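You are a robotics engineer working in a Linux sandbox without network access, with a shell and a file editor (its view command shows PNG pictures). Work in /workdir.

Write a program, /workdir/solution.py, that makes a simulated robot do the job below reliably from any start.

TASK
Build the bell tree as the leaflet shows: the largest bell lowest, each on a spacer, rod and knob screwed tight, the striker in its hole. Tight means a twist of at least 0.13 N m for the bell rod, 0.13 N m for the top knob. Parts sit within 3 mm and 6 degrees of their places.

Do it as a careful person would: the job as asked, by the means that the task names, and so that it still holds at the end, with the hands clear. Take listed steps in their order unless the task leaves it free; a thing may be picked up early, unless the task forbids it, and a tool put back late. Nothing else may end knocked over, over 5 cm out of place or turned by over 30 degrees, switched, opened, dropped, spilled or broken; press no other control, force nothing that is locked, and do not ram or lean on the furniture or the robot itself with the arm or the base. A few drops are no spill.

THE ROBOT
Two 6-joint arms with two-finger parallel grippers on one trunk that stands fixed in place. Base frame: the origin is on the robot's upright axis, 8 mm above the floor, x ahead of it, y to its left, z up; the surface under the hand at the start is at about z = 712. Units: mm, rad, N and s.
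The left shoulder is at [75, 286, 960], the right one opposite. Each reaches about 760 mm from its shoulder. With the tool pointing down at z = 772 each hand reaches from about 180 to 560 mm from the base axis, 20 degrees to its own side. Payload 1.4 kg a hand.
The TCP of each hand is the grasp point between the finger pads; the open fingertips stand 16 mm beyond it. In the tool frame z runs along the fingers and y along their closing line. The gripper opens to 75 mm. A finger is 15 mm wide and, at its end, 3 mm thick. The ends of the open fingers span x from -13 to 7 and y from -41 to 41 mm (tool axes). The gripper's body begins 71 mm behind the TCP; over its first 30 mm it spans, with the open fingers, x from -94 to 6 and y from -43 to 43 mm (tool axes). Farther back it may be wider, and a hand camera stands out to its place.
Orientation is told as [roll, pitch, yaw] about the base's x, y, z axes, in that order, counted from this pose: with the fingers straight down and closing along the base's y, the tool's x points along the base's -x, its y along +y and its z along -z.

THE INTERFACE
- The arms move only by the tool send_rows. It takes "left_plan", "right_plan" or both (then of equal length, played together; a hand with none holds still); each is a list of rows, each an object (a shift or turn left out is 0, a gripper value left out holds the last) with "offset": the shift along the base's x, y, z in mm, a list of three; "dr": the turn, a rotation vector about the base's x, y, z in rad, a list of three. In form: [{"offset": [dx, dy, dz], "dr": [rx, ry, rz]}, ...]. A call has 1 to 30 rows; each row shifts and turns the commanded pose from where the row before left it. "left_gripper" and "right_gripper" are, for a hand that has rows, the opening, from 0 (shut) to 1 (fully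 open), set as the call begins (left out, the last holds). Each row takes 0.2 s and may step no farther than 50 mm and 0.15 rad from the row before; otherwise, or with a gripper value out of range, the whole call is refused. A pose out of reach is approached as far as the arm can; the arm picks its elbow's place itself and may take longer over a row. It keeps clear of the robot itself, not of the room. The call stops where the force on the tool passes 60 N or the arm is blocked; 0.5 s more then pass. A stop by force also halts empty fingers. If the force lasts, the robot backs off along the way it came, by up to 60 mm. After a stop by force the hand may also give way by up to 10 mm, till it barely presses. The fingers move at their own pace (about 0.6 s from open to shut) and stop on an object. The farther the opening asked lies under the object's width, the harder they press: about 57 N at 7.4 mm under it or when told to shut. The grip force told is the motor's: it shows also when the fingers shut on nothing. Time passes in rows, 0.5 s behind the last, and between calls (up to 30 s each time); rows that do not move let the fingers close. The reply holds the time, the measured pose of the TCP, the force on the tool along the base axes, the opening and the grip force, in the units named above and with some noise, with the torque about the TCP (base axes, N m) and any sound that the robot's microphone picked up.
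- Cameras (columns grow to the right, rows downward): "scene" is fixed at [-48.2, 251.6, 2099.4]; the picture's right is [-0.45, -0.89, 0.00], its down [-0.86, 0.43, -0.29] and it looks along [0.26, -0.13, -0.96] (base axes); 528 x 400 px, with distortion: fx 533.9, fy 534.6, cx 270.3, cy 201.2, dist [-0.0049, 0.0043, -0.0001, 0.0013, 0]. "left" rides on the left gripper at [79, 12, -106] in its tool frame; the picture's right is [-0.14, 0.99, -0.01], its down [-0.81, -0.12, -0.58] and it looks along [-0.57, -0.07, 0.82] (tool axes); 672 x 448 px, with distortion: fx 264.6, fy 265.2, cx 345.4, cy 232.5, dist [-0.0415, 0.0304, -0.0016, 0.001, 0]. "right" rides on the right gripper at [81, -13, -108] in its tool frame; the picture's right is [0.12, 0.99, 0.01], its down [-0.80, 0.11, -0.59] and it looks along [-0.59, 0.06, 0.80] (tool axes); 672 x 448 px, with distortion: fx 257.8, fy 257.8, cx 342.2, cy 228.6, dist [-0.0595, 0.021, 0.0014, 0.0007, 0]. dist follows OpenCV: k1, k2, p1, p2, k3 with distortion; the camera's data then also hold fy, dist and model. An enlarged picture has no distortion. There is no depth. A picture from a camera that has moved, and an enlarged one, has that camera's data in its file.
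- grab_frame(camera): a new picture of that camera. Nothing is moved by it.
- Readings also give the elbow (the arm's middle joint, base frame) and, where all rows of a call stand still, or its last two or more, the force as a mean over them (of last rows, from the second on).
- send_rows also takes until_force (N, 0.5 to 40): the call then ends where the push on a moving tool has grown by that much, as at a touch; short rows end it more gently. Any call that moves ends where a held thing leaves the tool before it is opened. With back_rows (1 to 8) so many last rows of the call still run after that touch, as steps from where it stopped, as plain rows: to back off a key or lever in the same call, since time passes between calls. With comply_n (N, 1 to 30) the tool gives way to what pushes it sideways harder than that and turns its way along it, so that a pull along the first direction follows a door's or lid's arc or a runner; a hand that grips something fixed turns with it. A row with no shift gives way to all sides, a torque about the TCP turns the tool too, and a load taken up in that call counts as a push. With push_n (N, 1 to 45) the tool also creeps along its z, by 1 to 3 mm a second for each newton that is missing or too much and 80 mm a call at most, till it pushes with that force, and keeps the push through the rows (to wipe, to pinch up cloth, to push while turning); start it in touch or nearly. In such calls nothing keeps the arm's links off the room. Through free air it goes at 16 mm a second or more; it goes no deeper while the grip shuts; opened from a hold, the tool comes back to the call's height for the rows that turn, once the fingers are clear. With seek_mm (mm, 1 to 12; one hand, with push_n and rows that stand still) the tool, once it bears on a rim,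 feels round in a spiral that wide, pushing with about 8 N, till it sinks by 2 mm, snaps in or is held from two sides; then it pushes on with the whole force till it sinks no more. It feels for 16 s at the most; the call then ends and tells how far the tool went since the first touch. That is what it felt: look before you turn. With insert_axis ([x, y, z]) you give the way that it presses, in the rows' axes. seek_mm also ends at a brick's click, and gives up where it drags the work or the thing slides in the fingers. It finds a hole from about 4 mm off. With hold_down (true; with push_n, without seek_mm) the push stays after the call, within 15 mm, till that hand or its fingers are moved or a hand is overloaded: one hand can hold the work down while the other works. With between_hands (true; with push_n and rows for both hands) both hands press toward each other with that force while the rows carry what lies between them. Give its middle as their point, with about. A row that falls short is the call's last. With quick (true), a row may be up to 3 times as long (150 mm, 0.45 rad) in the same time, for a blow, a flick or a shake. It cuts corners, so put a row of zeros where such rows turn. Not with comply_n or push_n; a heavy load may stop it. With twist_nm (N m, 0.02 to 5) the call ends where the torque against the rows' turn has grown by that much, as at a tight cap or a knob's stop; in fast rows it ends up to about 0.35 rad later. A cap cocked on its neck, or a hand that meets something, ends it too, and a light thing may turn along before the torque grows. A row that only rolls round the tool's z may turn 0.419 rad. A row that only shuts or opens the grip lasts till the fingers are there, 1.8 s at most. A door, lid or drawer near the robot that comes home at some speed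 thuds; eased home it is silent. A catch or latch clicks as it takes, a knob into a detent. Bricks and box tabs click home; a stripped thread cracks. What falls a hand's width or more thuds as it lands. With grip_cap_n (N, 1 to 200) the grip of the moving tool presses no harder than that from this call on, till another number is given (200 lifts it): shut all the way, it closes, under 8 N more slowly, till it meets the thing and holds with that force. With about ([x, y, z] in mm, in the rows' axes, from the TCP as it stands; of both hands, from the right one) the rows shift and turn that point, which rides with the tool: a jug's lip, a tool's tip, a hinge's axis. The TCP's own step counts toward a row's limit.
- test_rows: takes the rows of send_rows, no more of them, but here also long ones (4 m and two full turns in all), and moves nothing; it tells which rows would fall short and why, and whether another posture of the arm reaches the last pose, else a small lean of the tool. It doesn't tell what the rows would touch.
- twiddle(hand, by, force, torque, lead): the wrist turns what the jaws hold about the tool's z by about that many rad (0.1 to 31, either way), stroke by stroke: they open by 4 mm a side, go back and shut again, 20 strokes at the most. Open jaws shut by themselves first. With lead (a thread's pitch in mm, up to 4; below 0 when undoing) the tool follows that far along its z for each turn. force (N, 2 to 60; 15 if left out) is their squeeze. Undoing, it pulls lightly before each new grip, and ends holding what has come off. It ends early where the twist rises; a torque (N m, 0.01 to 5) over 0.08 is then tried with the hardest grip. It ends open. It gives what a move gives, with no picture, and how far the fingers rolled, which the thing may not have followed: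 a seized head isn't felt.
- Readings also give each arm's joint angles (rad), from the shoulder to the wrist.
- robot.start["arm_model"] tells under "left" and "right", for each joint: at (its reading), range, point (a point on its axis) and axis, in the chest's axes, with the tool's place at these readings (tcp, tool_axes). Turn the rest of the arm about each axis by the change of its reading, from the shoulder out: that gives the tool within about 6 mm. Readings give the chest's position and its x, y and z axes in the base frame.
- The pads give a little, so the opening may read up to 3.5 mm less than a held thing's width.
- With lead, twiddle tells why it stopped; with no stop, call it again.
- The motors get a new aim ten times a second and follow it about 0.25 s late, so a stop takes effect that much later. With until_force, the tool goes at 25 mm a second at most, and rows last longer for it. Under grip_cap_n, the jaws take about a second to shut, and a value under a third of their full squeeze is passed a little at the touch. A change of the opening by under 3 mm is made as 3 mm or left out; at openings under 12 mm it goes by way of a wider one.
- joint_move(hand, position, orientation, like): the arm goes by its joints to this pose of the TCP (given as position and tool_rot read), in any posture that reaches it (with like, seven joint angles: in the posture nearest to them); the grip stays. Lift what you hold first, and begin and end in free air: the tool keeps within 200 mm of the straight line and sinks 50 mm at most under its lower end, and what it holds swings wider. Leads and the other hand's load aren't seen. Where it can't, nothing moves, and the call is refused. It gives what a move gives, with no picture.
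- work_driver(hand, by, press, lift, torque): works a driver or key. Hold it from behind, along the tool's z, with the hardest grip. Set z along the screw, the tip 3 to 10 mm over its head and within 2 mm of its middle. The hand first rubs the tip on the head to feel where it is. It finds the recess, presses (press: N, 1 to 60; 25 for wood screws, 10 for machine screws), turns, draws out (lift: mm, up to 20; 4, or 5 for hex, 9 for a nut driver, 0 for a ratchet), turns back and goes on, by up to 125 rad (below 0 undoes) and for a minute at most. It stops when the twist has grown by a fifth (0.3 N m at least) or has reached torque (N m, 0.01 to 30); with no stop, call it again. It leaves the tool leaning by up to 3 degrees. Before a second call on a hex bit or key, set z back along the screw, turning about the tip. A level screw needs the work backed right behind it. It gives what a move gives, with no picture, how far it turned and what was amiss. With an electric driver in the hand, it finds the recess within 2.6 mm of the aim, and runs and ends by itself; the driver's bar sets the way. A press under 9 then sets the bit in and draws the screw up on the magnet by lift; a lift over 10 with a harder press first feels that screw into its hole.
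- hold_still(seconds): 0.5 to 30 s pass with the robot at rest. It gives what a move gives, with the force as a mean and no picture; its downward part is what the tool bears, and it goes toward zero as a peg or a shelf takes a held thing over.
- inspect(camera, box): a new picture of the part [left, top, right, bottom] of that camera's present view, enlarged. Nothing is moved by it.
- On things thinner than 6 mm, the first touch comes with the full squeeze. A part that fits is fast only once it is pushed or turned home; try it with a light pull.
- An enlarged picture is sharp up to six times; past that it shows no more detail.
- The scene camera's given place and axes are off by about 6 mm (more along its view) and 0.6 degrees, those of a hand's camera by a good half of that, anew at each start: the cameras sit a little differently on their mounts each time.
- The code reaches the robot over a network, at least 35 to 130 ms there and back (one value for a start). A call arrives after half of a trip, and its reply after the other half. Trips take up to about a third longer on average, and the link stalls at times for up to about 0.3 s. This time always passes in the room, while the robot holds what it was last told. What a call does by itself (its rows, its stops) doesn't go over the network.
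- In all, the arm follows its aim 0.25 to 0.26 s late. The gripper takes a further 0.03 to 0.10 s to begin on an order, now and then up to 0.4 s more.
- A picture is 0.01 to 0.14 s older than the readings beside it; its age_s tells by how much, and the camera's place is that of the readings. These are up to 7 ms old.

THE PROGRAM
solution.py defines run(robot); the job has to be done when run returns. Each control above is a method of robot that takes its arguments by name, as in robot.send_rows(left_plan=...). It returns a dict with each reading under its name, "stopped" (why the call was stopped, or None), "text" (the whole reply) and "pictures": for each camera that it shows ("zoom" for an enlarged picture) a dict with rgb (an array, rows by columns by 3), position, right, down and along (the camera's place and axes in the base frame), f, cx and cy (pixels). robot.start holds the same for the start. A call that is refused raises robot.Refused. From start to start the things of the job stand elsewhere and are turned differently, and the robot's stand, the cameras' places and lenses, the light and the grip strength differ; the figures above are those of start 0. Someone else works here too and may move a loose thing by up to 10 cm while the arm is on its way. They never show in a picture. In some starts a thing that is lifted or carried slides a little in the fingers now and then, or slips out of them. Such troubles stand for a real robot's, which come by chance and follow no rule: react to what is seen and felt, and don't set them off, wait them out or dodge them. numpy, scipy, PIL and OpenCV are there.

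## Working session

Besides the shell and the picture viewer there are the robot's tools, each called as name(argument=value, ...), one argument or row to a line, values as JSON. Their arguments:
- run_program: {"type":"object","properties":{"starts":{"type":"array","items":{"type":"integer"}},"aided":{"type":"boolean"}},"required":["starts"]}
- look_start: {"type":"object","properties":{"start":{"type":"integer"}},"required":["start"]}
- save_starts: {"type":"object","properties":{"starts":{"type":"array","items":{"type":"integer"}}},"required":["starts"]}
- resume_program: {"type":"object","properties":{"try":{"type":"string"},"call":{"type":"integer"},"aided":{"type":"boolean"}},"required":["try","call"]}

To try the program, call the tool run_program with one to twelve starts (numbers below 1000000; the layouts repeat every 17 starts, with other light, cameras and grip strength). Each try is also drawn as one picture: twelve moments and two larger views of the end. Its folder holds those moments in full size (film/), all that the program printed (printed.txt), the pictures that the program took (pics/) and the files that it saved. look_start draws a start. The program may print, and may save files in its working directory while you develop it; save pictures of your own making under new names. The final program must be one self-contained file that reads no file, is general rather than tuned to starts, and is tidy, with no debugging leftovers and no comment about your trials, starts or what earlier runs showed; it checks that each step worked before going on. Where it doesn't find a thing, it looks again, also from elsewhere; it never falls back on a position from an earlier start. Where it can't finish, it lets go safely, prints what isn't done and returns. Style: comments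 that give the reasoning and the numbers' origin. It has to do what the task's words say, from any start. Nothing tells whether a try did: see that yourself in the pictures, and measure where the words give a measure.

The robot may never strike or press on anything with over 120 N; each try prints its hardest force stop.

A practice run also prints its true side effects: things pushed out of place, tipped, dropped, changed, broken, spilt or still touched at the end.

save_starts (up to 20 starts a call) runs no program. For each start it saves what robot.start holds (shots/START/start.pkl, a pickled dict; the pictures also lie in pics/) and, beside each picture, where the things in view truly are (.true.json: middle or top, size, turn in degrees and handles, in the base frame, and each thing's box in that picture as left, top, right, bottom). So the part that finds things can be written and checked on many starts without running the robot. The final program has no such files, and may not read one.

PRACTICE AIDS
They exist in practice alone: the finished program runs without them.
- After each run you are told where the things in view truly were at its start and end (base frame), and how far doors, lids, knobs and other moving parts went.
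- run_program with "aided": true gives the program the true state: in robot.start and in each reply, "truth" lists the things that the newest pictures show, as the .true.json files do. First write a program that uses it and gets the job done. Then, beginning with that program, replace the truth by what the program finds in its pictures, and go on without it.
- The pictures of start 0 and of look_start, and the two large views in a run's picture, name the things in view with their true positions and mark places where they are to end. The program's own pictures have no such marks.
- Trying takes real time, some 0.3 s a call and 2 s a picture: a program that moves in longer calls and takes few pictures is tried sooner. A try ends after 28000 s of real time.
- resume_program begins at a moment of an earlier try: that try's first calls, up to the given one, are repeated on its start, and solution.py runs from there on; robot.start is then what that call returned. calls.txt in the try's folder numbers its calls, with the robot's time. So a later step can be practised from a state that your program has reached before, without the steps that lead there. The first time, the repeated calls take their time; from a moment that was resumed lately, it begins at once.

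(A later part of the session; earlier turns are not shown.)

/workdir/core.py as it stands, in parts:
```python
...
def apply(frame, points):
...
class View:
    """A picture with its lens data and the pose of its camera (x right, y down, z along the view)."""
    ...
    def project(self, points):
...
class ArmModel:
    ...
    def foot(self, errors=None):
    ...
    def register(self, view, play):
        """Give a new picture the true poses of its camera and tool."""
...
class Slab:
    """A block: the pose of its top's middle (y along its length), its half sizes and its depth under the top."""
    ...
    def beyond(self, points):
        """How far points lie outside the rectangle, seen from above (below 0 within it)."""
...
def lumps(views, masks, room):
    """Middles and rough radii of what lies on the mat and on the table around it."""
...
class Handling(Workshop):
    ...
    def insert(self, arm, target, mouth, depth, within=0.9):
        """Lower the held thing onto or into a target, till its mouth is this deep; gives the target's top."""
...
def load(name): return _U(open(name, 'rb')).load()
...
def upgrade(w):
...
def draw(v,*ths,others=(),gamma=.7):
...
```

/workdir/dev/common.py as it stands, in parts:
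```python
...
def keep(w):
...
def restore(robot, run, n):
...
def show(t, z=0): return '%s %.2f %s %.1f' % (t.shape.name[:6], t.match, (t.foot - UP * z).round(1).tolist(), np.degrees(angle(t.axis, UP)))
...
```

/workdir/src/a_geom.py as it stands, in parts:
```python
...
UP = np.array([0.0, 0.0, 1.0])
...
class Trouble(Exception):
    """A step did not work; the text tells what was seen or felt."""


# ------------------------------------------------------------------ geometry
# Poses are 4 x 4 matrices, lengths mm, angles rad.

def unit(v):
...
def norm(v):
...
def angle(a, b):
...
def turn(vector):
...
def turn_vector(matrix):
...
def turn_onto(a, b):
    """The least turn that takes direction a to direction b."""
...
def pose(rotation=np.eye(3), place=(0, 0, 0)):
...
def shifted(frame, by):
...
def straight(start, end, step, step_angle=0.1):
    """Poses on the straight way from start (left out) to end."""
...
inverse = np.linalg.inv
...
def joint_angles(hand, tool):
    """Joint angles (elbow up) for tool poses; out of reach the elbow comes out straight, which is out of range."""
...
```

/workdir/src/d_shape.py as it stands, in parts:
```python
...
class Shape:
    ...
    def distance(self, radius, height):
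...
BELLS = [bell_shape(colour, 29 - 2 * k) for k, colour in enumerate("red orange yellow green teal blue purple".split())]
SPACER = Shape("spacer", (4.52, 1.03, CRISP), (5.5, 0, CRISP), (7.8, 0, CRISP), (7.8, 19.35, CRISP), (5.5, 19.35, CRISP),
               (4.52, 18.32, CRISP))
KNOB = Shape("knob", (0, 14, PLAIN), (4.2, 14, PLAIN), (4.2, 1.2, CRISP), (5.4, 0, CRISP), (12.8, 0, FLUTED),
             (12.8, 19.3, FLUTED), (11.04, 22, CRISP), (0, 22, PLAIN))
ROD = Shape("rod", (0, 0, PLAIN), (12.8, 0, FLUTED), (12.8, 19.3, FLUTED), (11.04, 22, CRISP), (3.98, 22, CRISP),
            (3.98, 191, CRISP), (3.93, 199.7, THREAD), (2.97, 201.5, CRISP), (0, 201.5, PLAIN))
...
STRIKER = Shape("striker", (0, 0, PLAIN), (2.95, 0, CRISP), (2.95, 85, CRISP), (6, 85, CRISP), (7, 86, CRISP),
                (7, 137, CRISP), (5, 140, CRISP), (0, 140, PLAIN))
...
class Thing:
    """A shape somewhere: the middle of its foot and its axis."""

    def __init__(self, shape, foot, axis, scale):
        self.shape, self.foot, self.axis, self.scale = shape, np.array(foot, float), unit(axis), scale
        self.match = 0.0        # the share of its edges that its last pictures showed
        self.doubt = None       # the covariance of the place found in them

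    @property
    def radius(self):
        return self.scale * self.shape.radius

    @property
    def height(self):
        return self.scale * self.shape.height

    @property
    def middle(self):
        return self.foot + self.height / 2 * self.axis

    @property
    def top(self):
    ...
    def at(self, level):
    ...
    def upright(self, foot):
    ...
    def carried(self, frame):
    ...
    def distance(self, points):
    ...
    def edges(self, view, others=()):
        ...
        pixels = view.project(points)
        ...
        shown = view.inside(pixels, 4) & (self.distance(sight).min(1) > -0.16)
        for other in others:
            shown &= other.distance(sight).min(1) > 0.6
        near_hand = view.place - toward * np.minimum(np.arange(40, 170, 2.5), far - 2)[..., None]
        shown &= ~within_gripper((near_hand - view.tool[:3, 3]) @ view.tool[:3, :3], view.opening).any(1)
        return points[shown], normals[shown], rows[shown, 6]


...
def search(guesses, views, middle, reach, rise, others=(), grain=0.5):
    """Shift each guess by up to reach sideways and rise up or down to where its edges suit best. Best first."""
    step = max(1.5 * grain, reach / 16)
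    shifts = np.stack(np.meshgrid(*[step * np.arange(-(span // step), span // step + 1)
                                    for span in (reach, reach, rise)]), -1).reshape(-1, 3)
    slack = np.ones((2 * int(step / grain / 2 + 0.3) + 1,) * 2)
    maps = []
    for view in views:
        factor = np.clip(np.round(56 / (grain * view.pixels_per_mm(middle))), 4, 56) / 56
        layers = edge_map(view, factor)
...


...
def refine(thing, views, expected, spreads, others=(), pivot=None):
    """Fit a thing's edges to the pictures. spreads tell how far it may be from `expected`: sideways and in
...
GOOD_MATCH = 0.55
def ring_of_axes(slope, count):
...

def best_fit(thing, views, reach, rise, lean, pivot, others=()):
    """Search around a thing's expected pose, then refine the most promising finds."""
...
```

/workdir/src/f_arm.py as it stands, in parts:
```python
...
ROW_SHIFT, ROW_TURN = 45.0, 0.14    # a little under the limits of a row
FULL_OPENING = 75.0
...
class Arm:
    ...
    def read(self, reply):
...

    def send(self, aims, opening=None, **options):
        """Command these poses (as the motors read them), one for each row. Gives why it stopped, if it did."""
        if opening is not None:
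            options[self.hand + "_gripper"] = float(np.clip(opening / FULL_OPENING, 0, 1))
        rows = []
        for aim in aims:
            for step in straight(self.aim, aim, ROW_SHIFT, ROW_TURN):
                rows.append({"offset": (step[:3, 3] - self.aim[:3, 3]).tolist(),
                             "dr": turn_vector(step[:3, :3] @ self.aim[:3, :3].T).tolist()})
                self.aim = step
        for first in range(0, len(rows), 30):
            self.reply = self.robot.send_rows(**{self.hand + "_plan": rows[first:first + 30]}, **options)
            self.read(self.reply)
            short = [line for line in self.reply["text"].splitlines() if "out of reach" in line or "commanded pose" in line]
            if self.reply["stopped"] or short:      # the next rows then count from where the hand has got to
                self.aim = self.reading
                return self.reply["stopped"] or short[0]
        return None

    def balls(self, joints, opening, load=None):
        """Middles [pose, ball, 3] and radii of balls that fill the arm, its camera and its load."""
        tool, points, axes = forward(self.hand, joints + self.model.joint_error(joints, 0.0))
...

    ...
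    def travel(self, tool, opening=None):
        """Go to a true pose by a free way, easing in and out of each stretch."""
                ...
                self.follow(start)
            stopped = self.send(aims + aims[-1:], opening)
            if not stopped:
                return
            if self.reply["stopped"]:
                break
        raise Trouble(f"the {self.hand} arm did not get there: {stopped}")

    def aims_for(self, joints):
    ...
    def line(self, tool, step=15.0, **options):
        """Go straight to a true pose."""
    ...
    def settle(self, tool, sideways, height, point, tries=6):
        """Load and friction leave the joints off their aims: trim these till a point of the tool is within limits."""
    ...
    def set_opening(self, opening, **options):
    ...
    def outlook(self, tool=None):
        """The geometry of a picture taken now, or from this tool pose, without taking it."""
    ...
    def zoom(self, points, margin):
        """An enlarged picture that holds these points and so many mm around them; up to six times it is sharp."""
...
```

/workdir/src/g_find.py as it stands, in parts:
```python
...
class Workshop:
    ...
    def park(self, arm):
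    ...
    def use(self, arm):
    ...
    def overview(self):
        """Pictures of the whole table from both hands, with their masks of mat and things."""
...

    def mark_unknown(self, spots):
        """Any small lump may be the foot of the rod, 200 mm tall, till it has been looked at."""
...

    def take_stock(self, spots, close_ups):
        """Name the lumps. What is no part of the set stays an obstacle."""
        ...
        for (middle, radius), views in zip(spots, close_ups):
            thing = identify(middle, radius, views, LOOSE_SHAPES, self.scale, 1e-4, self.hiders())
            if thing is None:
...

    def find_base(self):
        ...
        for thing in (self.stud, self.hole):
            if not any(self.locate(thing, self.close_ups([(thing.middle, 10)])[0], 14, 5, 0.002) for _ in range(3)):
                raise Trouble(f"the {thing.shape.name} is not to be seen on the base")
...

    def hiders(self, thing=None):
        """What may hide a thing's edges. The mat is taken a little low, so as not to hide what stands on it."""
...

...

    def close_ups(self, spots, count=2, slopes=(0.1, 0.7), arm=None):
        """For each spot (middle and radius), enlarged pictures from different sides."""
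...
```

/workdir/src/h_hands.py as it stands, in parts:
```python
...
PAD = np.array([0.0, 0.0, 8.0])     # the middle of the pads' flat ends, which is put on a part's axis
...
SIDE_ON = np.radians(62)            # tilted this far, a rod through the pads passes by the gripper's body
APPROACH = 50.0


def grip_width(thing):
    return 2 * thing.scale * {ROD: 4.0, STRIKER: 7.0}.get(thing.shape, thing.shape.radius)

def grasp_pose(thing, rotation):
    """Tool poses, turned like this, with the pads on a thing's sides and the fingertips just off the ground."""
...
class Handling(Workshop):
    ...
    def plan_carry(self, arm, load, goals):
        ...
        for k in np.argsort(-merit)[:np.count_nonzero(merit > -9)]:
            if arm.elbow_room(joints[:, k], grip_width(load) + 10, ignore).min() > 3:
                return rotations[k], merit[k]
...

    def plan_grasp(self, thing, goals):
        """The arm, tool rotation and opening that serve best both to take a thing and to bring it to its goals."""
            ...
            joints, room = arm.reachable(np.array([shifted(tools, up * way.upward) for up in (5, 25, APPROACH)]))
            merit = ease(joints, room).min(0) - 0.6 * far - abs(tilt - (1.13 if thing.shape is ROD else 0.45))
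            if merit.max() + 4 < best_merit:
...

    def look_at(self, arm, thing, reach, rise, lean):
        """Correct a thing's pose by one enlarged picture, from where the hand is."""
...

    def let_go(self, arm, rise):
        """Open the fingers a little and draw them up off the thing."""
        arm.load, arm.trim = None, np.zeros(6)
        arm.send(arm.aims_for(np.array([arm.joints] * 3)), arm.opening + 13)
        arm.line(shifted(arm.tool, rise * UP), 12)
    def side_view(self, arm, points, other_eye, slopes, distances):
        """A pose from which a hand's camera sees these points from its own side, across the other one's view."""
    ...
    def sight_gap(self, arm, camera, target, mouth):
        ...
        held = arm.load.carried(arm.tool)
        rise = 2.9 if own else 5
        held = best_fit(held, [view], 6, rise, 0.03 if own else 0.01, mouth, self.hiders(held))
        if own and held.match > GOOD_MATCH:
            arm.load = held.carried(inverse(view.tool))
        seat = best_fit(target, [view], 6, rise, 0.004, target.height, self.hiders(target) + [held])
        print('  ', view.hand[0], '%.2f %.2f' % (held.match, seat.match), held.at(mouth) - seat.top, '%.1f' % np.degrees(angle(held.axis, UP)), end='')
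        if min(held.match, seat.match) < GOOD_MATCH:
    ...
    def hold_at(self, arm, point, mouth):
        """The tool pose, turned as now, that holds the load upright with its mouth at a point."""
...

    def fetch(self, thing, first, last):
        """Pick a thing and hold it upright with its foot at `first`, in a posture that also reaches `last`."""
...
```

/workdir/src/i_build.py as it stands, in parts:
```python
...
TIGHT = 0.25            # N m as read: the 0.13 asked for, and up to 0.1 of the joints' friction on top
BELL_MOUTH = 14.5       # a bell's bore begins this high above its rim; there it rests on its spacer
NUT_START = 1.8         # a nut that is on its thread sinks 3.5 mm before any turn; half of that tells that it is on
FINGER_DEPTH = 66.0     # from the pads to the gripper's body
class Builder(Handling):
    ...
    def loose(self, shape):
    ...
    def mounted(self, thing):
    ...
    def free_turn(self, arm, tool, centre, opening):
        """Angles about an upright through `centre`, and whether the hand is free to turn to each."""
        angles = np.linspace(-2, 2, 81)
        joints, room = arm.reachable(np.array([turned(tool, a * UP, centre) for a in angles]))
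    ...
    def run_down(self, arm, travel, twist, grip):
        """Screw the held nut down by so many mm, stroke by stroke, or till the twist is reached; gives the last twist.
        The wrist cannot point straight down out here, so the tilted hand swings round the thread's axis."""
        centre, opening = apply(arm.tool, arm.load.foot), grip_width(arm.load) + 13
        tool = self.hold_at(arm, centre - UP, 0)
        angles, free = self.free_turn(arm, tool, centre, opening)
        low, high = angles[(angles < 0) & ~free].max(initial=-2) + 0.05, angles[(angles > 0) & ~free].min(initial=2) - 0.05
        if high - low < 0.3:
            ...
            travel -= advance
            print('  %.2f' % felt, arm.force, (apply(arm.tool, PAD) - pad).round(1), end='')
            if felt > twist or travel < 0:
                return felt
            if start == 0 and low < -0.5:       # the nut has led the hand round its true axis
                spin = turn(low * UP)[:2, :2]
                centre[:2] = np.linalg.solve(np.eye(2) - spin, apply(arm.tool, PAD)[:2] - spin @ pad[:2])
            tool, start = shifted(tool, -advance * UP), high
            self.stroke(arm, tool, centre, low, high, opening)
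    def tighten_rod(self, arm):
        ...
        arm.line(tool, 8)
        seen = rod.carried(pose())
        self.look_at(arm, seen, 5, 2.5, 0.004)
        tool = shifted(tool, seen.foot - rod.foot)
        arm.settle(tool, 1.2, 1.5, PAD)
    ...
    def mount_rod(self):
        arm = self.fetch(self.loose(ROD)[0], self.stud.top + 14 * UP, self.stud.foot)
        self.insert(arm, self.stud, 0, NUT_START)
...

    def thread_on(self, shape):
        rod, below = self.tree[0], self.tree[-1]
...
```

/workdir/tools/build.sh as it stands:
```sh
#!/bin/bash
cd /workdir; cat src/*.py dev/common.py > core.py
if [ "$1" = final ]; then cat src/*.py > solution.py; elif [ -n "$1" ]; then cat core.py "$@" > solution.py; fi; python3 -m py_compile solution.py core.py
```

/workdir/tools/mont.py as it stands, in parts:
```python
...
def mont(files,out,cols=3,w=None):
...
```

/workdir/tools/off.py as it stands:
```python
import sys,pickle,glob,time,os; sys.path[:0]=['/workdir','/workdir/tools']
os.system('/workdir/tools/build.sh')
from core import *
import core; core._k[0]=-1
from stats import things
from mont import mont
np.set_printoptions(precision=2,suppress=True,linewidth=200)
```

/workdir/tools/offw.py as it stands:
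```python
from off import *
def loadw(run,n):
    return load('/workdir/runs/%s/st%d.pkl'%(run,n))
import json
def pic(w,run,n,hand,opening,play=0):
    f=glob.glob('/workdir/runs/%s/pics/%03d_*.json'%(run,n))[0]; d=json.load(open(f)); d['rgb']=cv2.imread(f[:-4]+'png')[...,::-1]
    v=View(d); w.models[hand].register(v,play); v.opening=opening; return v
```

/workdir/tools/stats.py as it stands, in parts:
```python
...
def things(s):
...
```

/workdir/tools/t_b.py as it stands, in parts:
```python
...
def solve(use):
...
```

resume_program(
  try="016_start13",
  call=155,
)

```text
start 13: the program crashed; ended at 651 s after 95 calls; force stops 0; side effects: none; picture: runs/024_start13/film.png
truly, at the start (base frame, mm): red banded bell middle [448.0, 248.0, 747.0], turned -92.0 degrees; wooden spacer middle [266.0, -353.0, 748.0], turned -98.0 degrees; orange banded bell middle [271.0, -32.0, 747.0], turned 124.0 degrees; wooden spacer middle [304.0, -185.0, 748.0], turned -86.0 degrees; yellow banded bell middle [528.0, 398.0, 741.0], turned -16.0 degrees; wooden spacer middle [336.0, -134.0, 748.0], turned 132.0 degrees; green banded bell middle [414.0, 400.0, 742.0], turned -154.0 degrees; wooden spacer middle [301.0, -104.0, 748.0], turned -93.0 degrees; teal banded bell middle [593.0, -56.0, 740.0], turned -161.0 degrees; wooden spacer middle [539.0, -247.0, 748.0], turned -145.0 degrees; blue banded bell middle [386.0, 73.0, 747.0], turned -127.0 degrees; wooden spacer middle [488.0, -257.0, 748.0], turned 67.0 degrees; purple banded bell middle [631.0, 275.0, 734.0], turned -132.0 degrees; bell striker middle [517.0, -329.0, 806.0], turned -92.0 degrees; bell rod middle [496.0, -217.0, 836.0], turned 78.0 degrees; top knob middle [312.0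, 64.0, 749.0], turned 105.0 degrees
truly, at the end (base frame, mm): wooden spacer middle [458.0, -358.0, 748.0], turned -11.0 degrees; red banded bell middle [364.0, 241.0, 747.0], turned -93.0 degrees; wooden spacer middle [467.0, -34.0, 792.0], turned -10.0 degrees; orange banded bell middle [271.0, -32.0, 747.0], turned 124.0 degrees; wooden spacer middle [304.0, -185.0, 748.0], turned -86.0 degrees; yellow banded bell middle [528.0, 399.0, 741.0], turned -16.0 degrees; wooden spacer middle [336.0, -134.0, 748.0], turned 132.0 degrees; green banded bell middle [414.0, 400.0, 741.0], turned -154.0 degrees; wooden spacer middle [301.0, -104.0, 748.0], turned -93.0 degrees; teal banded bell middle [593.0, -56.0, 740.0], turned -161.0 degrees; wooden spacer middle [539.0, -247.0, 748.0], turned -145.0 degrees; blue banded bell middle [386.0, 73.0, 747.0], turned -127.0 degrees; wooden spacer middle [488.0, -257.0, 748.0], turned 67.0 degrees; purple banded bell middle [631.0, 275.0, 734.0], turned -132.0 degrees; bell striker middle [518.0, -330.0, 806.0], turned -92.0 degrees; bell rod middle [468.0, -34.0, 859.0], turned 116.0 degrees
right tilt 65 rod 0.90 [511.7, -211.5, 741.2] 0.6
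 at rod 0.51 [513.2, -208.9, 738.8] 0.3 miss [-0.3   0.41 -0.3 ] open -0.8 trim [  2. -16.  -5. -18.   1.   4.]
   r 0.76 0.69 [ 0.84 -1.97 18.16] 0.3   l 0.83 0.76 [-0.3  -3.68 18.67] 0.4 > [-0.7  -3.28 19.09] [ 0.62  1.13 -2.16]
   r 0.76 0.67 [0.08 0.86 5.7 ] 0.1   l 0.84 0.69 [ 0.94 -0.04  4.57] 0.1 > [-0.01  0.8   5.71] [ 0.76  0.7  -2.38]
   in [ 0.48  0.93 -2.6 ]
range -1.45 1.3
  -0.01 [-1.5 -1.   0.9] [ 0.  -4.6  0.6]  0.05 [-1.7 -3.8 -0.1] [ 0.1 -7.3 -0.4]  0.02 [-2.9 -5.7 -0.2] [ 0.4 -7.4 -1.4]  -0.04 [1.7 3.2 0. ] [ 1.  -7.7 -1.7]  0.03 [-0.5 -2.6 -0.1] [ 0.6 -8.3 -1.2]  0.02 [-1.4 -3.1 -0.8] [ 0.4 -7.7 -2.8]  -0.04 [-1.9 -1.6 -0.3] [ 0.4 -7.6 -2.8]  -0.00 [-0.1  0.5  0. ] [ 0.7 -7.3 -3.4]  0.04 [-1.  -2.7 -1.1] [ 0.7 -7.3 -4.1]  -0.03 [0.3 1.1 0.5] [ 0.3 -7.4 -4.3]  -0.00 [-2.3 -4.1  0.1] [ 0.5 -7.9 -4.3]  0.02 [-2.9 -6.  -1. ] [ 0.8 -8.3 -5.7]  0.02 [-2.4 -3.5 -1.4] [ 0.6 -8.1 -5.8]  0.05 [-1.8 -4.1 -0.9] [ 0.9 -7.8 -5.7]  0.11 [-1.  -3.  -0.4] [ 2.1 -8.2 -5.5]foot 0.45 rod 0.40 [479.3, -27.0, 766.5] 0.0 24.1
== state 218 t 315
right tilt 30 spacer 0.81 [282.4, -349.4, 741.1] 0.5
 at spacer 0.75 [282.4, -348.7, 738.1] 1.2 miss [2.61 0.33 0.67] open -0.8 trim [  3. -16.   7.  18.   1.  -4.]
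   r 0.79 0.75 [ 1.51 -4.21 19.17] 1.0   l 0.78 0.75 [ 1.8  -0.86 18.53] 0.6 > [ 3.46 -2.45 17.46] [-2.98 -1.55 -0.21]
   r 0.81 0.70 [-2.28 -1.43  7.73] 0.2   l 0.77 0.74 [-1.54  1.4   6.93] 0.6 > [-0.27  0.27  6.21] [-2.69 -1.66 -0.68]
   in [ 0.4   0.4  -9.23]
   release [0.62 0.84 4.39] fall 95 [2.  0.3 1.1]
   #245 heard: thud
   seated 0.61 [-1.36 -1.25 -2.03] 3.4
left tilt 35 red be 0.92 [455.4, 254.4, 741.1] 0.5
Traceback (most recent call last):
  File "solution.py", line 1792, in run
    for s in (SPACER,BELLS[0],SPACER,BELLS[1]): w.thread_on(s)
                                                ~~~~~~~~~~~^^^
  File "solution.py", line 1718, in thread_on
    arm = self.fetch(thing, rod.top + 16 * UP, deepest)
  File "solution.py", line 1589, in fetch
    arm = self.pick(thing, goals)
  File "solution.py", line 1493, in pick
    raise Trouble(f"the {thing.shape.name} is no longer where it was")
<run_path>.Trouble: the red bell is no longer where it was
```

```bash
cd /workdir && ls runs/024_start13/*.jpg | wc -l; python3 tools/mont.py my/m.png 3 560 runs/024_start13/fit0{02,11,13,18,19,20,21,22,23}.jpg
```

```text
23
```

View /workdir/my/m.png

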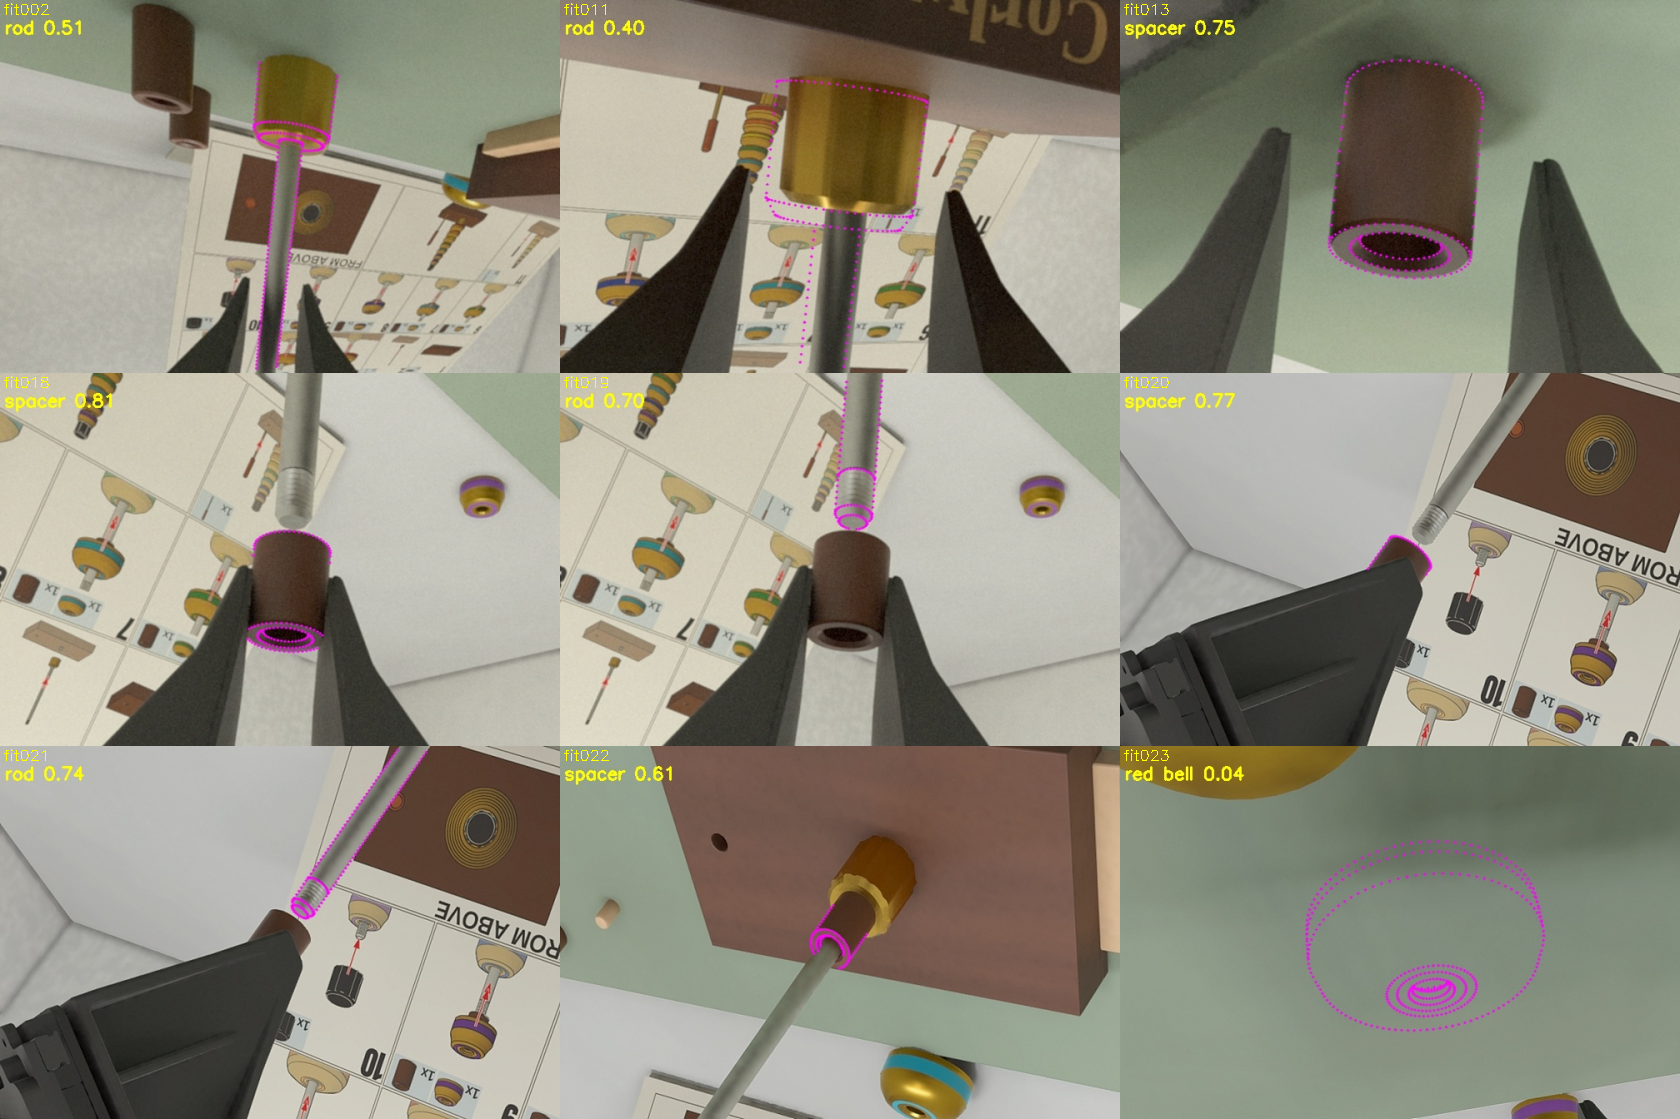

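```bash
cd /workdir && cat > /tmp/t1.py <<'EOF'
import sys; sys.path.insert(0,'/workdir/tools')
from offw import *
w=upgrade(loadw('016_start13',155)); ims=[]
d=pickle.load(open('/workdir/shots/13/start.pkl','rb'))
v0=View(d['pictures']['right']); w.models['right'].register(v0,0)
for v in (pic(w,'018_start13',198,'right',20),v0):
    im=cv2.resize(draw(v,gamma=.45),None,fx=2,fy=2,interpolation=cv2.INTER_CUBIC)
    for z,c in ((-71,(0,0,255)),(-58,(0,255,0))):
        for x in (6,-20,-44,-70,-94):
            for y in np.arange(-8,9,2) if z==-71 else (-3,3):
                u=v.project(apply(v.tool,[x,y,z])); cv2.circle(im,tuple(np.int32(2*u+.5)),1,c,-1)
    ims.append(im[400:,300:1100])
mont(ims,'/workdir/my/m.png',2)
EOF
python3 /tmp/t1.py
```

```text
(no output)
```

View /workdir/my/m.png

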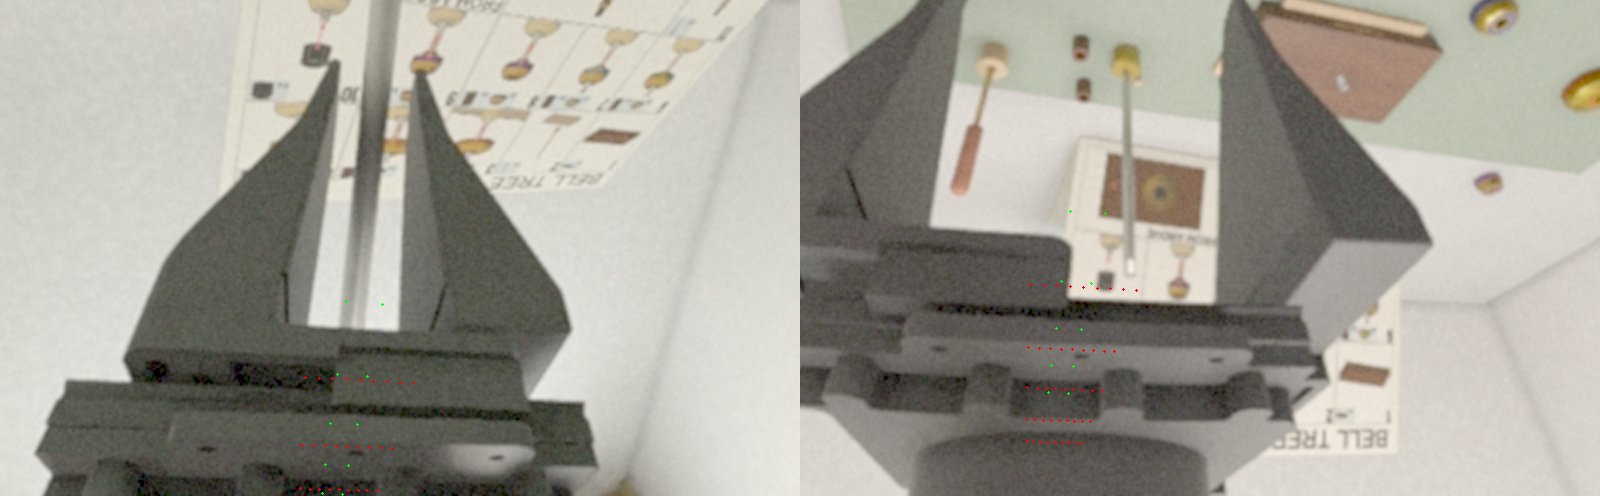

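```bash
cd /workdir
python3 - <<'EOF'
p='src/d_shape.py'; s=open(p).read()
s=s.replace('''    """Shift each guess by up to reach sideways and rise up or down to where its edges suit best. Best first."""
    step = max(1.5 * grain, reach / 16)
    shifts = np.stack(np.meshgrid(*[step * np.arange(-(span // step), span // step + 1)
                                    for span in (reach, reach, rise)]), -1).reshape(-1, 3)
''','''    """Shift each guess by up to reach sideways and rise up or down to where its edges suit best. Best first.
    With one picture the shifts go across the line of sight only."""
    step = max(1.5 * grain, reach / 16)
    shifts = np.stack(np.meshgrid(*[step * np.arange(-(span // step), span // step + 1)
                                    for span in (reach, reach, rise * (len(views) > 1))]), -1).reshape(-1, 3)
    if len(views) == 1:
        shifts = shifts @ turn_onto(views[0].place - middle, UP)
''')
old=s[s.index("def best_fit("):]
s=s.replace(old,'''def best_fit(thing, views, reach, lean, pivot, others=()):
    """Search around a thing's expected pose, then refine the most promising finds. It may be off by up to reach
    at the pivot (a height on its axis), and by about `lean` in its direction."""
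    centre = thing.at(pivot)
    # Directions are tried in steps that move its ends by about a millimetre.
    step = max(1.2 / max(thing.height / 2, thing.radius), lean / 2.5)
    axes = [UP] + [axis for k in range(1, int(1.5 * lean / step) + 1) for axis in ring_of_axes(k * step, 6 * k)]
    axes = np.array(axes) @ turn_onto(UP, thing.axis).T
    depths = [0] if len(views) > 1 else [0, -3, 3]      # one picture tells the depth only by size
    guesses = [Thing(thing.shape, centre + depth * unit(centre - views[0].place) - pivot * axis, axis, thing.scale)
               for axis in axes for depth in depths]
    spread = max(2, reach / 4)
    fits = [refine(guess, views, thing, (spread, spread, lean, 1e-4), others, pivot)
            for guess in search(guesses, views, centre, reach, min(reach, 6), others)[:2]]
    return max(fits, key=lambda fit: fit.match)
''')
open(p,'w').write(s)

p='src/g_find.py'; s=open(p).read()
old=s[s.index("    def hiders("):s.index("    def close_ups(")]
s=s.replace(old,'''    def hiders(self, middle, thing=None):
        """What may hide the edges of a thing at this spot. The mat and the base are taken a little low."""
        found = [Slab(shifted(slab.frame, -3 * UP), slab.half) for slab in (self.room.mat, self.room.base)
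                 if slab and slab.beyond(middle) > 0]
        if thing is not None:
            found += [other for other in self.room.things if other is not thing and other.distance(middle) < 120]
            found += [arm for arm in self.arms if norm(middle - arm.tool[:3, 3]) < 120]
        return found

    def fit(self, thing, views, reach, lean, pivot=10, more=()):
        return best_fit(thing, views, reach, lean, pivot, self.hiders(thing.at(pivot), thing) + list(more))

    def locate(self, thing, views, reach, lean, pivot=10):
        """Correct a known thing's pose from pictures; tells whether it is there."""
        found = self.fit(thing, views, reach, lean, pivot) if views else None
        if found is None or found.match < GOOD_MATCH:
            return False
        thing.foot, thing.axis, thing.match = found.foot, found.axis, found.match
        return True

''')
s=s.replace("self.scale, 1e-4, self.hiders())","self.scale, 1e-4, self.hiders(middle))")
s=s.replace("self.close_ups([(thing.middle, 10)])[0], 14, 5, 0.002)","self.close_ups([(thing.middle, 10)])[0], 14, 0.002, 0)")
s=s.replace('''    def mark_unknown(self, spots):''','''    def survey_again(self, fixed):
        """Forget the loose things that are gone from their places, and name the lumps that are new."""
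        room = self.room
        views, _, masks = self.overview()
        spots = lumps(views, masks, room)

        def explains(thing, middle):
            return norm((np.linspace(thing.at(10), thing.at(thing.height - 10), 20) - middle)[:, :2]).min() < 9

        room.things = [thing for thing in room.things if thing in fixed or any(explains(thing, middle) for middle, _ in spots)]
        spots = [spot for spot in spots if not any(explains(thing, spot[0]) for thing in room.things)]
        self.take_stock(spots, self.close_ups(self.mark_unknown(spots)))

    def mark_unknown(self, spots):''')
open(p,'w').write(s)

p='src/d_shape.py'; s=open(p).read()
s=s.replace('''        for other in others:
            shown &= other.distance(sight).min(1) > 0.6
''','''        for other in others:
            if getattr(other, "hand", None) != view.hand:
                shown &= other.distance(sight).min(1) > 0.6
''')
open(p,'w').write(s)

p='src/f_arm.py'; s=open(p).read()
old=s[s.index("    def send("):s.index("    def balls(")]
s=s.replace(old,'''    def send(self, aims, opening=None, **options):
        """Command these poses (as the motors read them), one for each row."""
        if opening is not None:
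            options[self.hand + "_gripper"] = float(np.clip(opening / FULL_OPENING, 0, 1))
        steps = [step for before, aim in zip([self.aim] + aims, aims) for step in straight(before, aim, ROW_SHIFT, ROW_TURN)]
        for first in range(0, len(steps), 30):
            some = steps[first:first + 30]
            rows = [{"offset": (step[:3, 3] - before[:3, 3]).tolist(), "dr": turn_vector(step[:3, :3] @ before[:3, :3].T).tolist()}
                    for before, step in zip([self.aim] + some, some)]
            reply = self.robot.send_rows(**{self.hand + "_plan": rows}, **options)
            self.read(reply)
            short = [line for line in reply["text"].splitlines() if "out of reach" in line or "commanded pose" in line]
            # After a call that is cut short, the next rows count from where the hand has got to.
            self.aim = self.reading if reply["stopped"] or short else some[-1]
            if self.load is not None and self.opening < self.load.width - 4:
                name, self.load, self.trim = self.load.shape.name, None, np.zeros(6)
                raise Trouble(f"the {name} has slipped out of the fingers")
            if reply["stopped"] or short:
                raise (Trouble if reply["stopped"] else OutOfReach)(f"the {self.hand} arm stopped: {reply['stopped'] or short[0]}")

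''')
s=s.replace('''            stopped = self.send(aims + aims[-1:], opening)
            if not stopped:
                return
            if self.reply["stopped"]:
                break
        raise Trouble(f"the {self.hand} arm did not get there: {stopped}")
''','''            try:
                return self.send(aims + aims[-1:], opening)
            except OutOfReach:      # the arm keeps clear of the robot by itself, which the planned way didn't know of
                if attempt == 3:
                    raise
''')
open(p,'w').write(s)
p='src/a_geom.py'; s=open(p).read()
s=s.replace('''the text tells what was seen or felt."""
''','''the text tells what was seen or felt."""


class OutOfReach(Trouble):
    """An arm could not take a pose; it has touched nothing."""
''')
open(p,'w').write(s)
p='src/d_shape.py'; s=open(p).read()
s=s.replace('''    @property
    def middle(self):''','''    @property
    def width(self):
        """Its diameter where it is gripped: the rod's shaft, the striker's handle."""
        return 2 * self.scale * {ROD: 4.0, STRIKER: 7.0}.get(self.shape, self.shape.radius)

    @property
    def middle(self):''')
open(p,'w').write(s)

p='src/h_hands.py'; s=open(p).read()
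old=s[s.index("def grip_width"):s.index("def grasp_pose")]
s=s.replace(old,'').replace("grip_width(load)","load.width").replace("grip_width(thing)","thing.width")
s=s.replace("def plan_grasp(self, thing, goals):","def plan_grasp(self, thing, goals, best_tilt):").replace("abs(tilt - (1.13 if thing.shape is ROD else 0.45))","1.5 * abs(tilt - best_tilt)")
old=s[s.index("    def look_at("):s.index("    def let_go(")]
s=s.replace(old,'''    def look_at(self, arm, thing):
        """Correct a thing's pose by one enlarged picture, from where the hand is."""
        pivot = np.clip((apply(arm.tool, PAD) - thing.foot) @ thing.axis, 10, thing.height - 9)
        view = arm.zoom([thing.at(max(pivot - 80, 0)), thing.at(pivot + 10)], thing.radius + 8)
        return self.locate(thing, [view], 9, 0.004 if thing.shape is ROD and not thing.lying else 0.02, pivot)

    def pick(self, thing, goals, best_tilt):
        """Take a thing up, looking at it again at each stage of the way down; gives the arm that holds it."""
        plan = self.plan_grasp(thing, goals, best_tilt)
        if plan is None:
            raise Trouble(f"no hand can get at the {thing.shape.name}")
        arm, way, rotation, opening = plan
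        thing.foot, thing.axis = way.foot, way.axis
        heights = [3 * APPROACH] * (thing.shape is ROD and not thing.lying) + [APPROACH, 0]
        print(arm.hand, 'tilt %.0f' % np.degrees(angle(rotation[:, 2], -thing.axis)), show(thing))
        for height in heights:
            tool = shifted(grasp_pose(thing, rotation), height * thing.upward)
            if height == heights[0]:
                self.use(arm).travel(tool, opening)
            else:
                arm.line(shifted(tool, 24 * thing.upward))
                arm.settle(shifted(tool, 24 * thing.upward), (opening - thing.width) / 4, 8, PAD)
                arm.line(tool, 6)
            if not self.look_at(arm, thing):
                arm.line(shifted(tool, (heights[0] - height) * thing.upward))
                self.room.things.remove(thing)
                raise Trouble(f"the {thing.shape.name} is no longer where it was")
        tool = grasp_pose(thing, rotation)
        arm.settle(tool, 2, 1.2 if thing.shape in BELLS or thing.lying else 2.2, PAD)
        print(' at', show(thing), 'miss', (arm.tool - tool)[:3, 3], end='')
        arm.set_opening(0, grip_cap_n=GRIP)
        print(' open %.1f' % (arm.opening - thing.width))
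        self.room.things.remove(thing)
        if not -3.5 < arm.opening - thing.width < 1.5:
            closed = arm.opening
            self.let_go(arm, APPROACH, opening)
            raise Trouble(f"the fingers closed to {closed:.1f} mm on the {thing.shape.name}, which is {thing.width:.1f} wide")
        load = thing.carried(inverse(arm.tool))
        arm.load = Thing(load.shape, load.foot * [1, 0, 1], load.axis * [1, 0, 1], load.scale)     # the pads centre it
        arm.line(shifted(tool, APPROACH * thing.upward), 10)
        arm.trim = joint_angles(arm.hand, arm.aim) - arm.joints
        return arm

''')
s=s.replace('''    def let_go(self, arm, rise):''','''    def let_go(self, arm, rise, opening=None):''').replace("arm.opening + 13)","opening or arm.opening + 13)")
s=s.replace("APPROACH = 50.0\n","APPROACH = 50.0\nGRIP = 30.0                         # N; firm, and the pads slip on a nut at about 0.4 N m\n")
s=s.replace('''        rise = 2.9 if own else 5
        held = best_fit(held, [view], 6, rise, 0.03 if own else 0.01, mouth, self.hiders(held))
''','''        held = self.fit(held, [view], 8, 0.03 if own else 0.01, mouth)
''').replace('''        seat = best_fit(target, [view], 6, rise, 0.004, target.height, self.hiders(target) + [held])
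''','''        seat = self.fit(target, [view], 8, 0.004, target.height, [held])
''')
s=s.replace("def fetch(self, thing, first, last):","def fetch(self, thing, first, last, best_tilt):").replace("arm = self.pick(thing, goals)\n","arm = self.pick(thing, goals, best_tilt)\n")
open(p,'w').write(s)

p='src/i_build.py'; s=open(p).read()
s=s.replace("grip_width(arm.load)","arm.load.width")
s=s.replace('''        angles = np.linspace(-2, 2, 81)''','''        angles = np.linspace(-1.3, 1.3, 53)''').replace("max(initial=-2)","max(initial=-1.3)").replace("min(initial=2)","min(initial=1.3)")
s=s.replace('''            if start == 0 and low < -0.5:       # the nut has led the hand round its true axis
                spin = turn(low * UP)[:2, :2]
                centre[:2] = np.linalg.solve(np.eye(2) - spin, apply(arm.tool, PAD)[:2] - spin @ pad[:2])
''','')
s=s.replace("print('  %.2f' % felt, arm.force, (apply(arm.tool, PAD) - pad).round(1), end='')","print('  %.2f' % felt, '%.1f' % norm(arm.force[:2]), end='')")
s=s.replace('''        seen = rod.carried(pose())
        self.look_at(arm, seen, 5, 2.5, 0.004)
''','''        seen = self.fit(rod, [arm.zoom([rod.foot, rod.at(40)], 20)], 8, 0.004)
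''')
s=s.replace("self.stud.top + 14 * UP, self.stud.foot)","self.stud.top + 12 * UP, self.stud.foot, SIDE_ON + 0.05)")
old=s[s.index("    def thread_on("):]
s=s.replace(old,'''    def confirm(self, thing, arm):
        """Whether a picture shows a part at its place; if the first doesn't, it is looked at from elsewhere."""
        for attempt in range(3):
            views = [arm.zoom(thing.at(10), 35)] if attempt == 0 else self.close_ups([(thing.at(10), 20)], 2, (0.9, 1.35))[0]
            seen = self.fit(thing, views, 6, 0.03)
            print('   seated %.2f' % seen.match, seen.foot - thing.foot, '%.1f' % np.degrees(angle(seen.axis, UP)))
            if seen.match > GOOD_MATCH:
                return True
        return False

    def thread_on(self, shape):
        rod, below = self.tree[0], self.tree[-1]
        mouth = self.scale * BELL_MOUTH * (shape in BELLS)
        seat = (rod.at(self.scale * 22) if below is rod else below.top) - mouth * UP
        deepest = max(seat, rod.top - 100 * UP, key=lambda point: point[2])
        # The more the hand is tilted, the farther the rod's tip can pass between the fingers.
        best_tilt = np.interp((rod.top - seat)[2], (80, 130), (0.5, 0.85))
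        thing = min(self.loose(shape), key=lambda thing: thing.foot[0])
        arm = self.fetch(thing, rod.top + 16 * UP, deepest, best_tilt)
        top = self.insert(arm, rod, mouth, 6)
        tilt = angle(arm.load.axis, -UP)
        room = np.inf if tilt > SIDE_ON else FINGER_DEPTH / np.cos(tilt) - 8
        lowest = top[2] - room - (PAD - arm.load.foot) @ arm.load.axis
        end = np.r_[top[:2], max(lowest, seat[2] + top[2] - rod.top[2])]
        arm.line(self.hold_at(arm, end, 0), 10)
        print('   release', apply(arm.tool, arm.load.foot) - end, 'fall %.0f' % (end - seat)[2], arm.force)
        self.let_go(arm, top[2] + 20 - end[2])
        thing = thing.upright(seat)
        if not self.confirm(thing, arm.other):
            raise Trouble(f"the {shape.name} is not seen at its place on the rod")
        self.mounted(thing)

    def mount_knob(self):
        rod, seat = self.tree[0], self.tree[-1].top
        arm = self.fetch(self.loose(KNOB)[0], rod.top + 16 * UP, seat, 0.55)
        self.insert(arm, rod, 0, NUT_START)
        felt = self.run_down(arm, (rod.top - seat)[2] + 2, TIGHT, GRIP)
        knob = arm.load.upright(seat)
        self.let_go(arm, 45)
        self.confirm(knob, arm.other)
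        self.mounted(knob)

    def seat_striker(self):
        striker = self.loose(STRIKER)[0]
        print(self.locate(striker, self.close_ups([(striker.middle, 55)], 2, (0.7, 1.2))[0], 10, 0.08, 70), show(striker))
        arm = self.fetch(striker, self.hole.top + 16 * UP, self.hole.top - 20 * UP, 0.5)
        post = self.side_view(arm.other, self.hole.top + np.outer([0, 25], UP), arm.outlook().place, (0.6, 1.15), (280, 420))
        if post is not None:
            arm.other.travel(post)
        top = self.insert(arm, self.hole, 0, 5, 0.6)
        arm.line(self.hold_at(arm, top - 24 * UP, 0), 5)
        print('   bottom', apply(arm.tool, arm.load.foot) - top, arm.force)
        self.mounted(arm.load.carried(arm.tool))
        self.let_go(arm, 70)

    def recover(self):
        self.survey_again(self.tree + [self.stud])

    def steps(self):
        rings = [shape for bell in BELLS for shape in (SPACER, bell)]
        return [self.mount_rod] + [functools.partial(self.thread_on, shape) for shape in rings] + [self.mount_knob, self.seat_striker]

    def attempt(self, step):
        for tries_left in range(4, -1, -1):
            try:
                return step()
            except Trouble as trouble:
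                if not tries_left:
                    raise
                print(f"Trying again: {trouble}.")
                self.recover()
''')
open(p,'w').write(s)
p='dev/common.py'; s=open(p).read()
s=s.replace("reach, rise, lean","reach, lean")
open(p,'w').write(s)
EOF
cat > dev/e6.py <<'EOF'
def run(robot):
    w,robot=restore(robot,'024_start13',218); upgrade(w)
    for k,s in enumerate(w.steps()):
        if k<1: continue
        w.attempt(s)
        if k in (4,12,14,15): keep(w)
    for a in w.arms: w.park(a)
EOF
tools/build.sh dev/e6.py
```

```text
(no output)
```

resume_program(
  try="024_start13",
  call=218,
)

```text
start 13: the program crashed; ended at 1427 s after 440 calls; force stops 0; side effects: bell orange is still touched; picture: runs/025_start13/film.png
truly, at the start (base frame, mm): red banded bell middle [448.0, 248.0, 747.0], turned -92.0 degrees; wooden spacer middle [266.0, -353.0, 748.0], turned -98.0 degrees; orange banded bell middle [271.0, -32.0, 747.0], turned 124.0 degrees; wooden spacer middle [304.0, -185.0, 748.0], turned -86.0 degrees; yellow banded bell middle [528.0, 398.0, 741.0], turned -16.0 degrees; wooden spacer middle [336.0, -134.0, 748.0], turned 132.0 degrees; green banded bell middle [414.0, 400.0, 742.0], turned -154.0 degrees; wooden spacer middle [301.0, -104.0, 748.0], turned -93.0 degrees; teal banded bell middle [593.0, -56.0, 740.0], turned -161.0 degrees; wooden spacer middle [539.0, -247.0, 748.0], turned -145.0 degrees; blue banded bell middle [386.0, 73.0, 747.0], turned -127.0 degrees; wooden spacer middle [488.0, -257.0, 748.0], turned 67.0 degrees; purple banded bell middle [631.0, 275.0, 734.0], turned -132.0 degrees; bell striker middle [517.0, -329.0, 806.0], turned -92.0 degrees;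 bell rod middle [496.0, -217.0, 836.0], turned 78.0 degrees; top knob middle [312.0, 64.0, 749.0], turned 105.0 degrees
truly, at the end (base frame, mm): wooden spacer middle [458.0, -358.0, 748.0], turned -11.0 degrees; red banded bell middle [468.0, -34.0, 797.0], turned -126.0 degrees; orange banded bell middle [277.0, -451.0, 999.0], turned 70.0 degrees; wooden spacer middle [304.0, -185.0, 748.0], turned -86.0 degrees; yellow banded bell middle [528.0, 399.0, 741.0], turned -16.0 degrees; wooden spacer middle [336.0, -134.0, 748.0], turned 132.0 degrees; green banded bell middle [414.0, 400.0, 741.0], turned -154.0 degrees; wooden spacer middle [467.0, -34.0, 816.0], turned -96.0 degrees; teal banded bell middle [593.0, -56.0, 740.0], turned -161.0 degrees; wooden spacer middle [539.0, -247.0, 748.0], turned -145.0 degrees; blue banded bell middle [386.0, 73.0, 747.0], turned -127.0 degrees; wooden spacer middle [488.0, -257.0, 748.0], turned 67.0 degrees; purple banded bell middle [631.0, 275.0, 734.0], turned -132.0 degrees; bell striker middle [518.0, -330.0, 806.0], turned -92.0 degrees; bell rod middle [467.0, -34.0, 859.0], turned 116.0 degrees; top knob middle [312.0, 64.0, 749.0], turned 105.0 degrees
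9.3, 247.5, 738.1] 0.2 miss [ 1.18 -1.28  0.39] open -0.4
   l 0.69 0.65 [ 4.06  3.23 32.29] 0.4   r 0.80 0.60 [ 1.5   2.87 33.68] 0.9 > [ 2.98  4.27 32.86] [-1.42 -1.01 -2.73]
   l 0.81 0.81 [-0.02  0.75  2.45] 0.1   r 0.81 0.86 [-1.5  -1.28  7.14] 0.7 > [0.35 0.43 4.76] [-1.36 -1.21 -2.32]
   in [ 0.37 -0.44 -4.05]
   in [-1.09  0.68 -7.13]
   release [-0.11  0.01  3.77] fall 59 [-1.2  2.  -1.7]
   seated 0.80 [-0.26  1.4   2.36] 1.0
right tilt 50 spacer 0.86 [313.7, -101.2, 741.6] 0.9
 at spacer 0.73 [311.3, -101.3, 737.4] 3.1 miss [-0.25 -0.36 -1.31] open -0.4
   r 0.70 0.67 [-0.56 -1.43 21.62] 3.9   l 0.72 0.75 [ 0.43  0.96 21.56] 3.7 > [ 1.31  0.12 20.99] [-1.53 -0.86 -0.98]
   r 0.66 0.64 [-1.22 -1.3   6.83] 0.7   l 0.72 0.75 [-0.15  1.16  6.68] 0.4 > [0.75 0.35 6.19] [-2.13 -0.54 -0.72]
   in [-0.08  0.52 -8.8 ]
   release [0.56 0.49 2.49] fall 48 [0.6 0.1 0.7]
   seated 0.66 [-1.57 -0.29 -2.66] 0.7
right tilt 50 orange 0.84 [282.4, -28.2, 740.1] 0.4
 at orange 0.64 [281.9, -28.0, 736.9] 0.4 miss [-0.04 -0.57 -0.75] open -2.1
   #383 right hand out of reach, approached as far as the arm can: row 3 (row 3: the arm would meet the robot's body; short by 5.0 mm and 0.0 rad)
Trying again: the right arm stopped: right hand out of reach, approached as far as the arm can: row 3 (row 3: the arm would meet the robot's body; short by 5.0 mm and 0.0 rad).
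   #437 right hand out of reach, approached as far as the arm can: row 1 (row 1: joint 4 at its end (1 is at the shoulder); short by 16.0 mm and 0.07 rad)
Trying again: no orange bell has been found.
   #496 right hand out of reach, approached as far as the arm can: row 1 (row 1: joint 4 at its end (1 is at the shoulder); short by 9.0 mm and 0.035 rad)
Trying again: no orange bell has been found.
Trying again: no orange bell has been found.
Traceback (most recent call last):
  File "solution.py", line 1870, in run
    w.attempt(s)
    ~~~~~~~~~^^^
  File "solution.py", line 1806, in attempt
    return step()
  File "solution.py", line 1758, in thread_on
    thing = min(self.loose(shape), key=lambda thing: thing.foot[0])
                ~~~~~~~~~~^^^^^^^
  File "solution.py", line 1659, in loose
    raise Trouble(f"no {shape.name} has been found")
<run_path>.Trouble: no orange bell has been found
```

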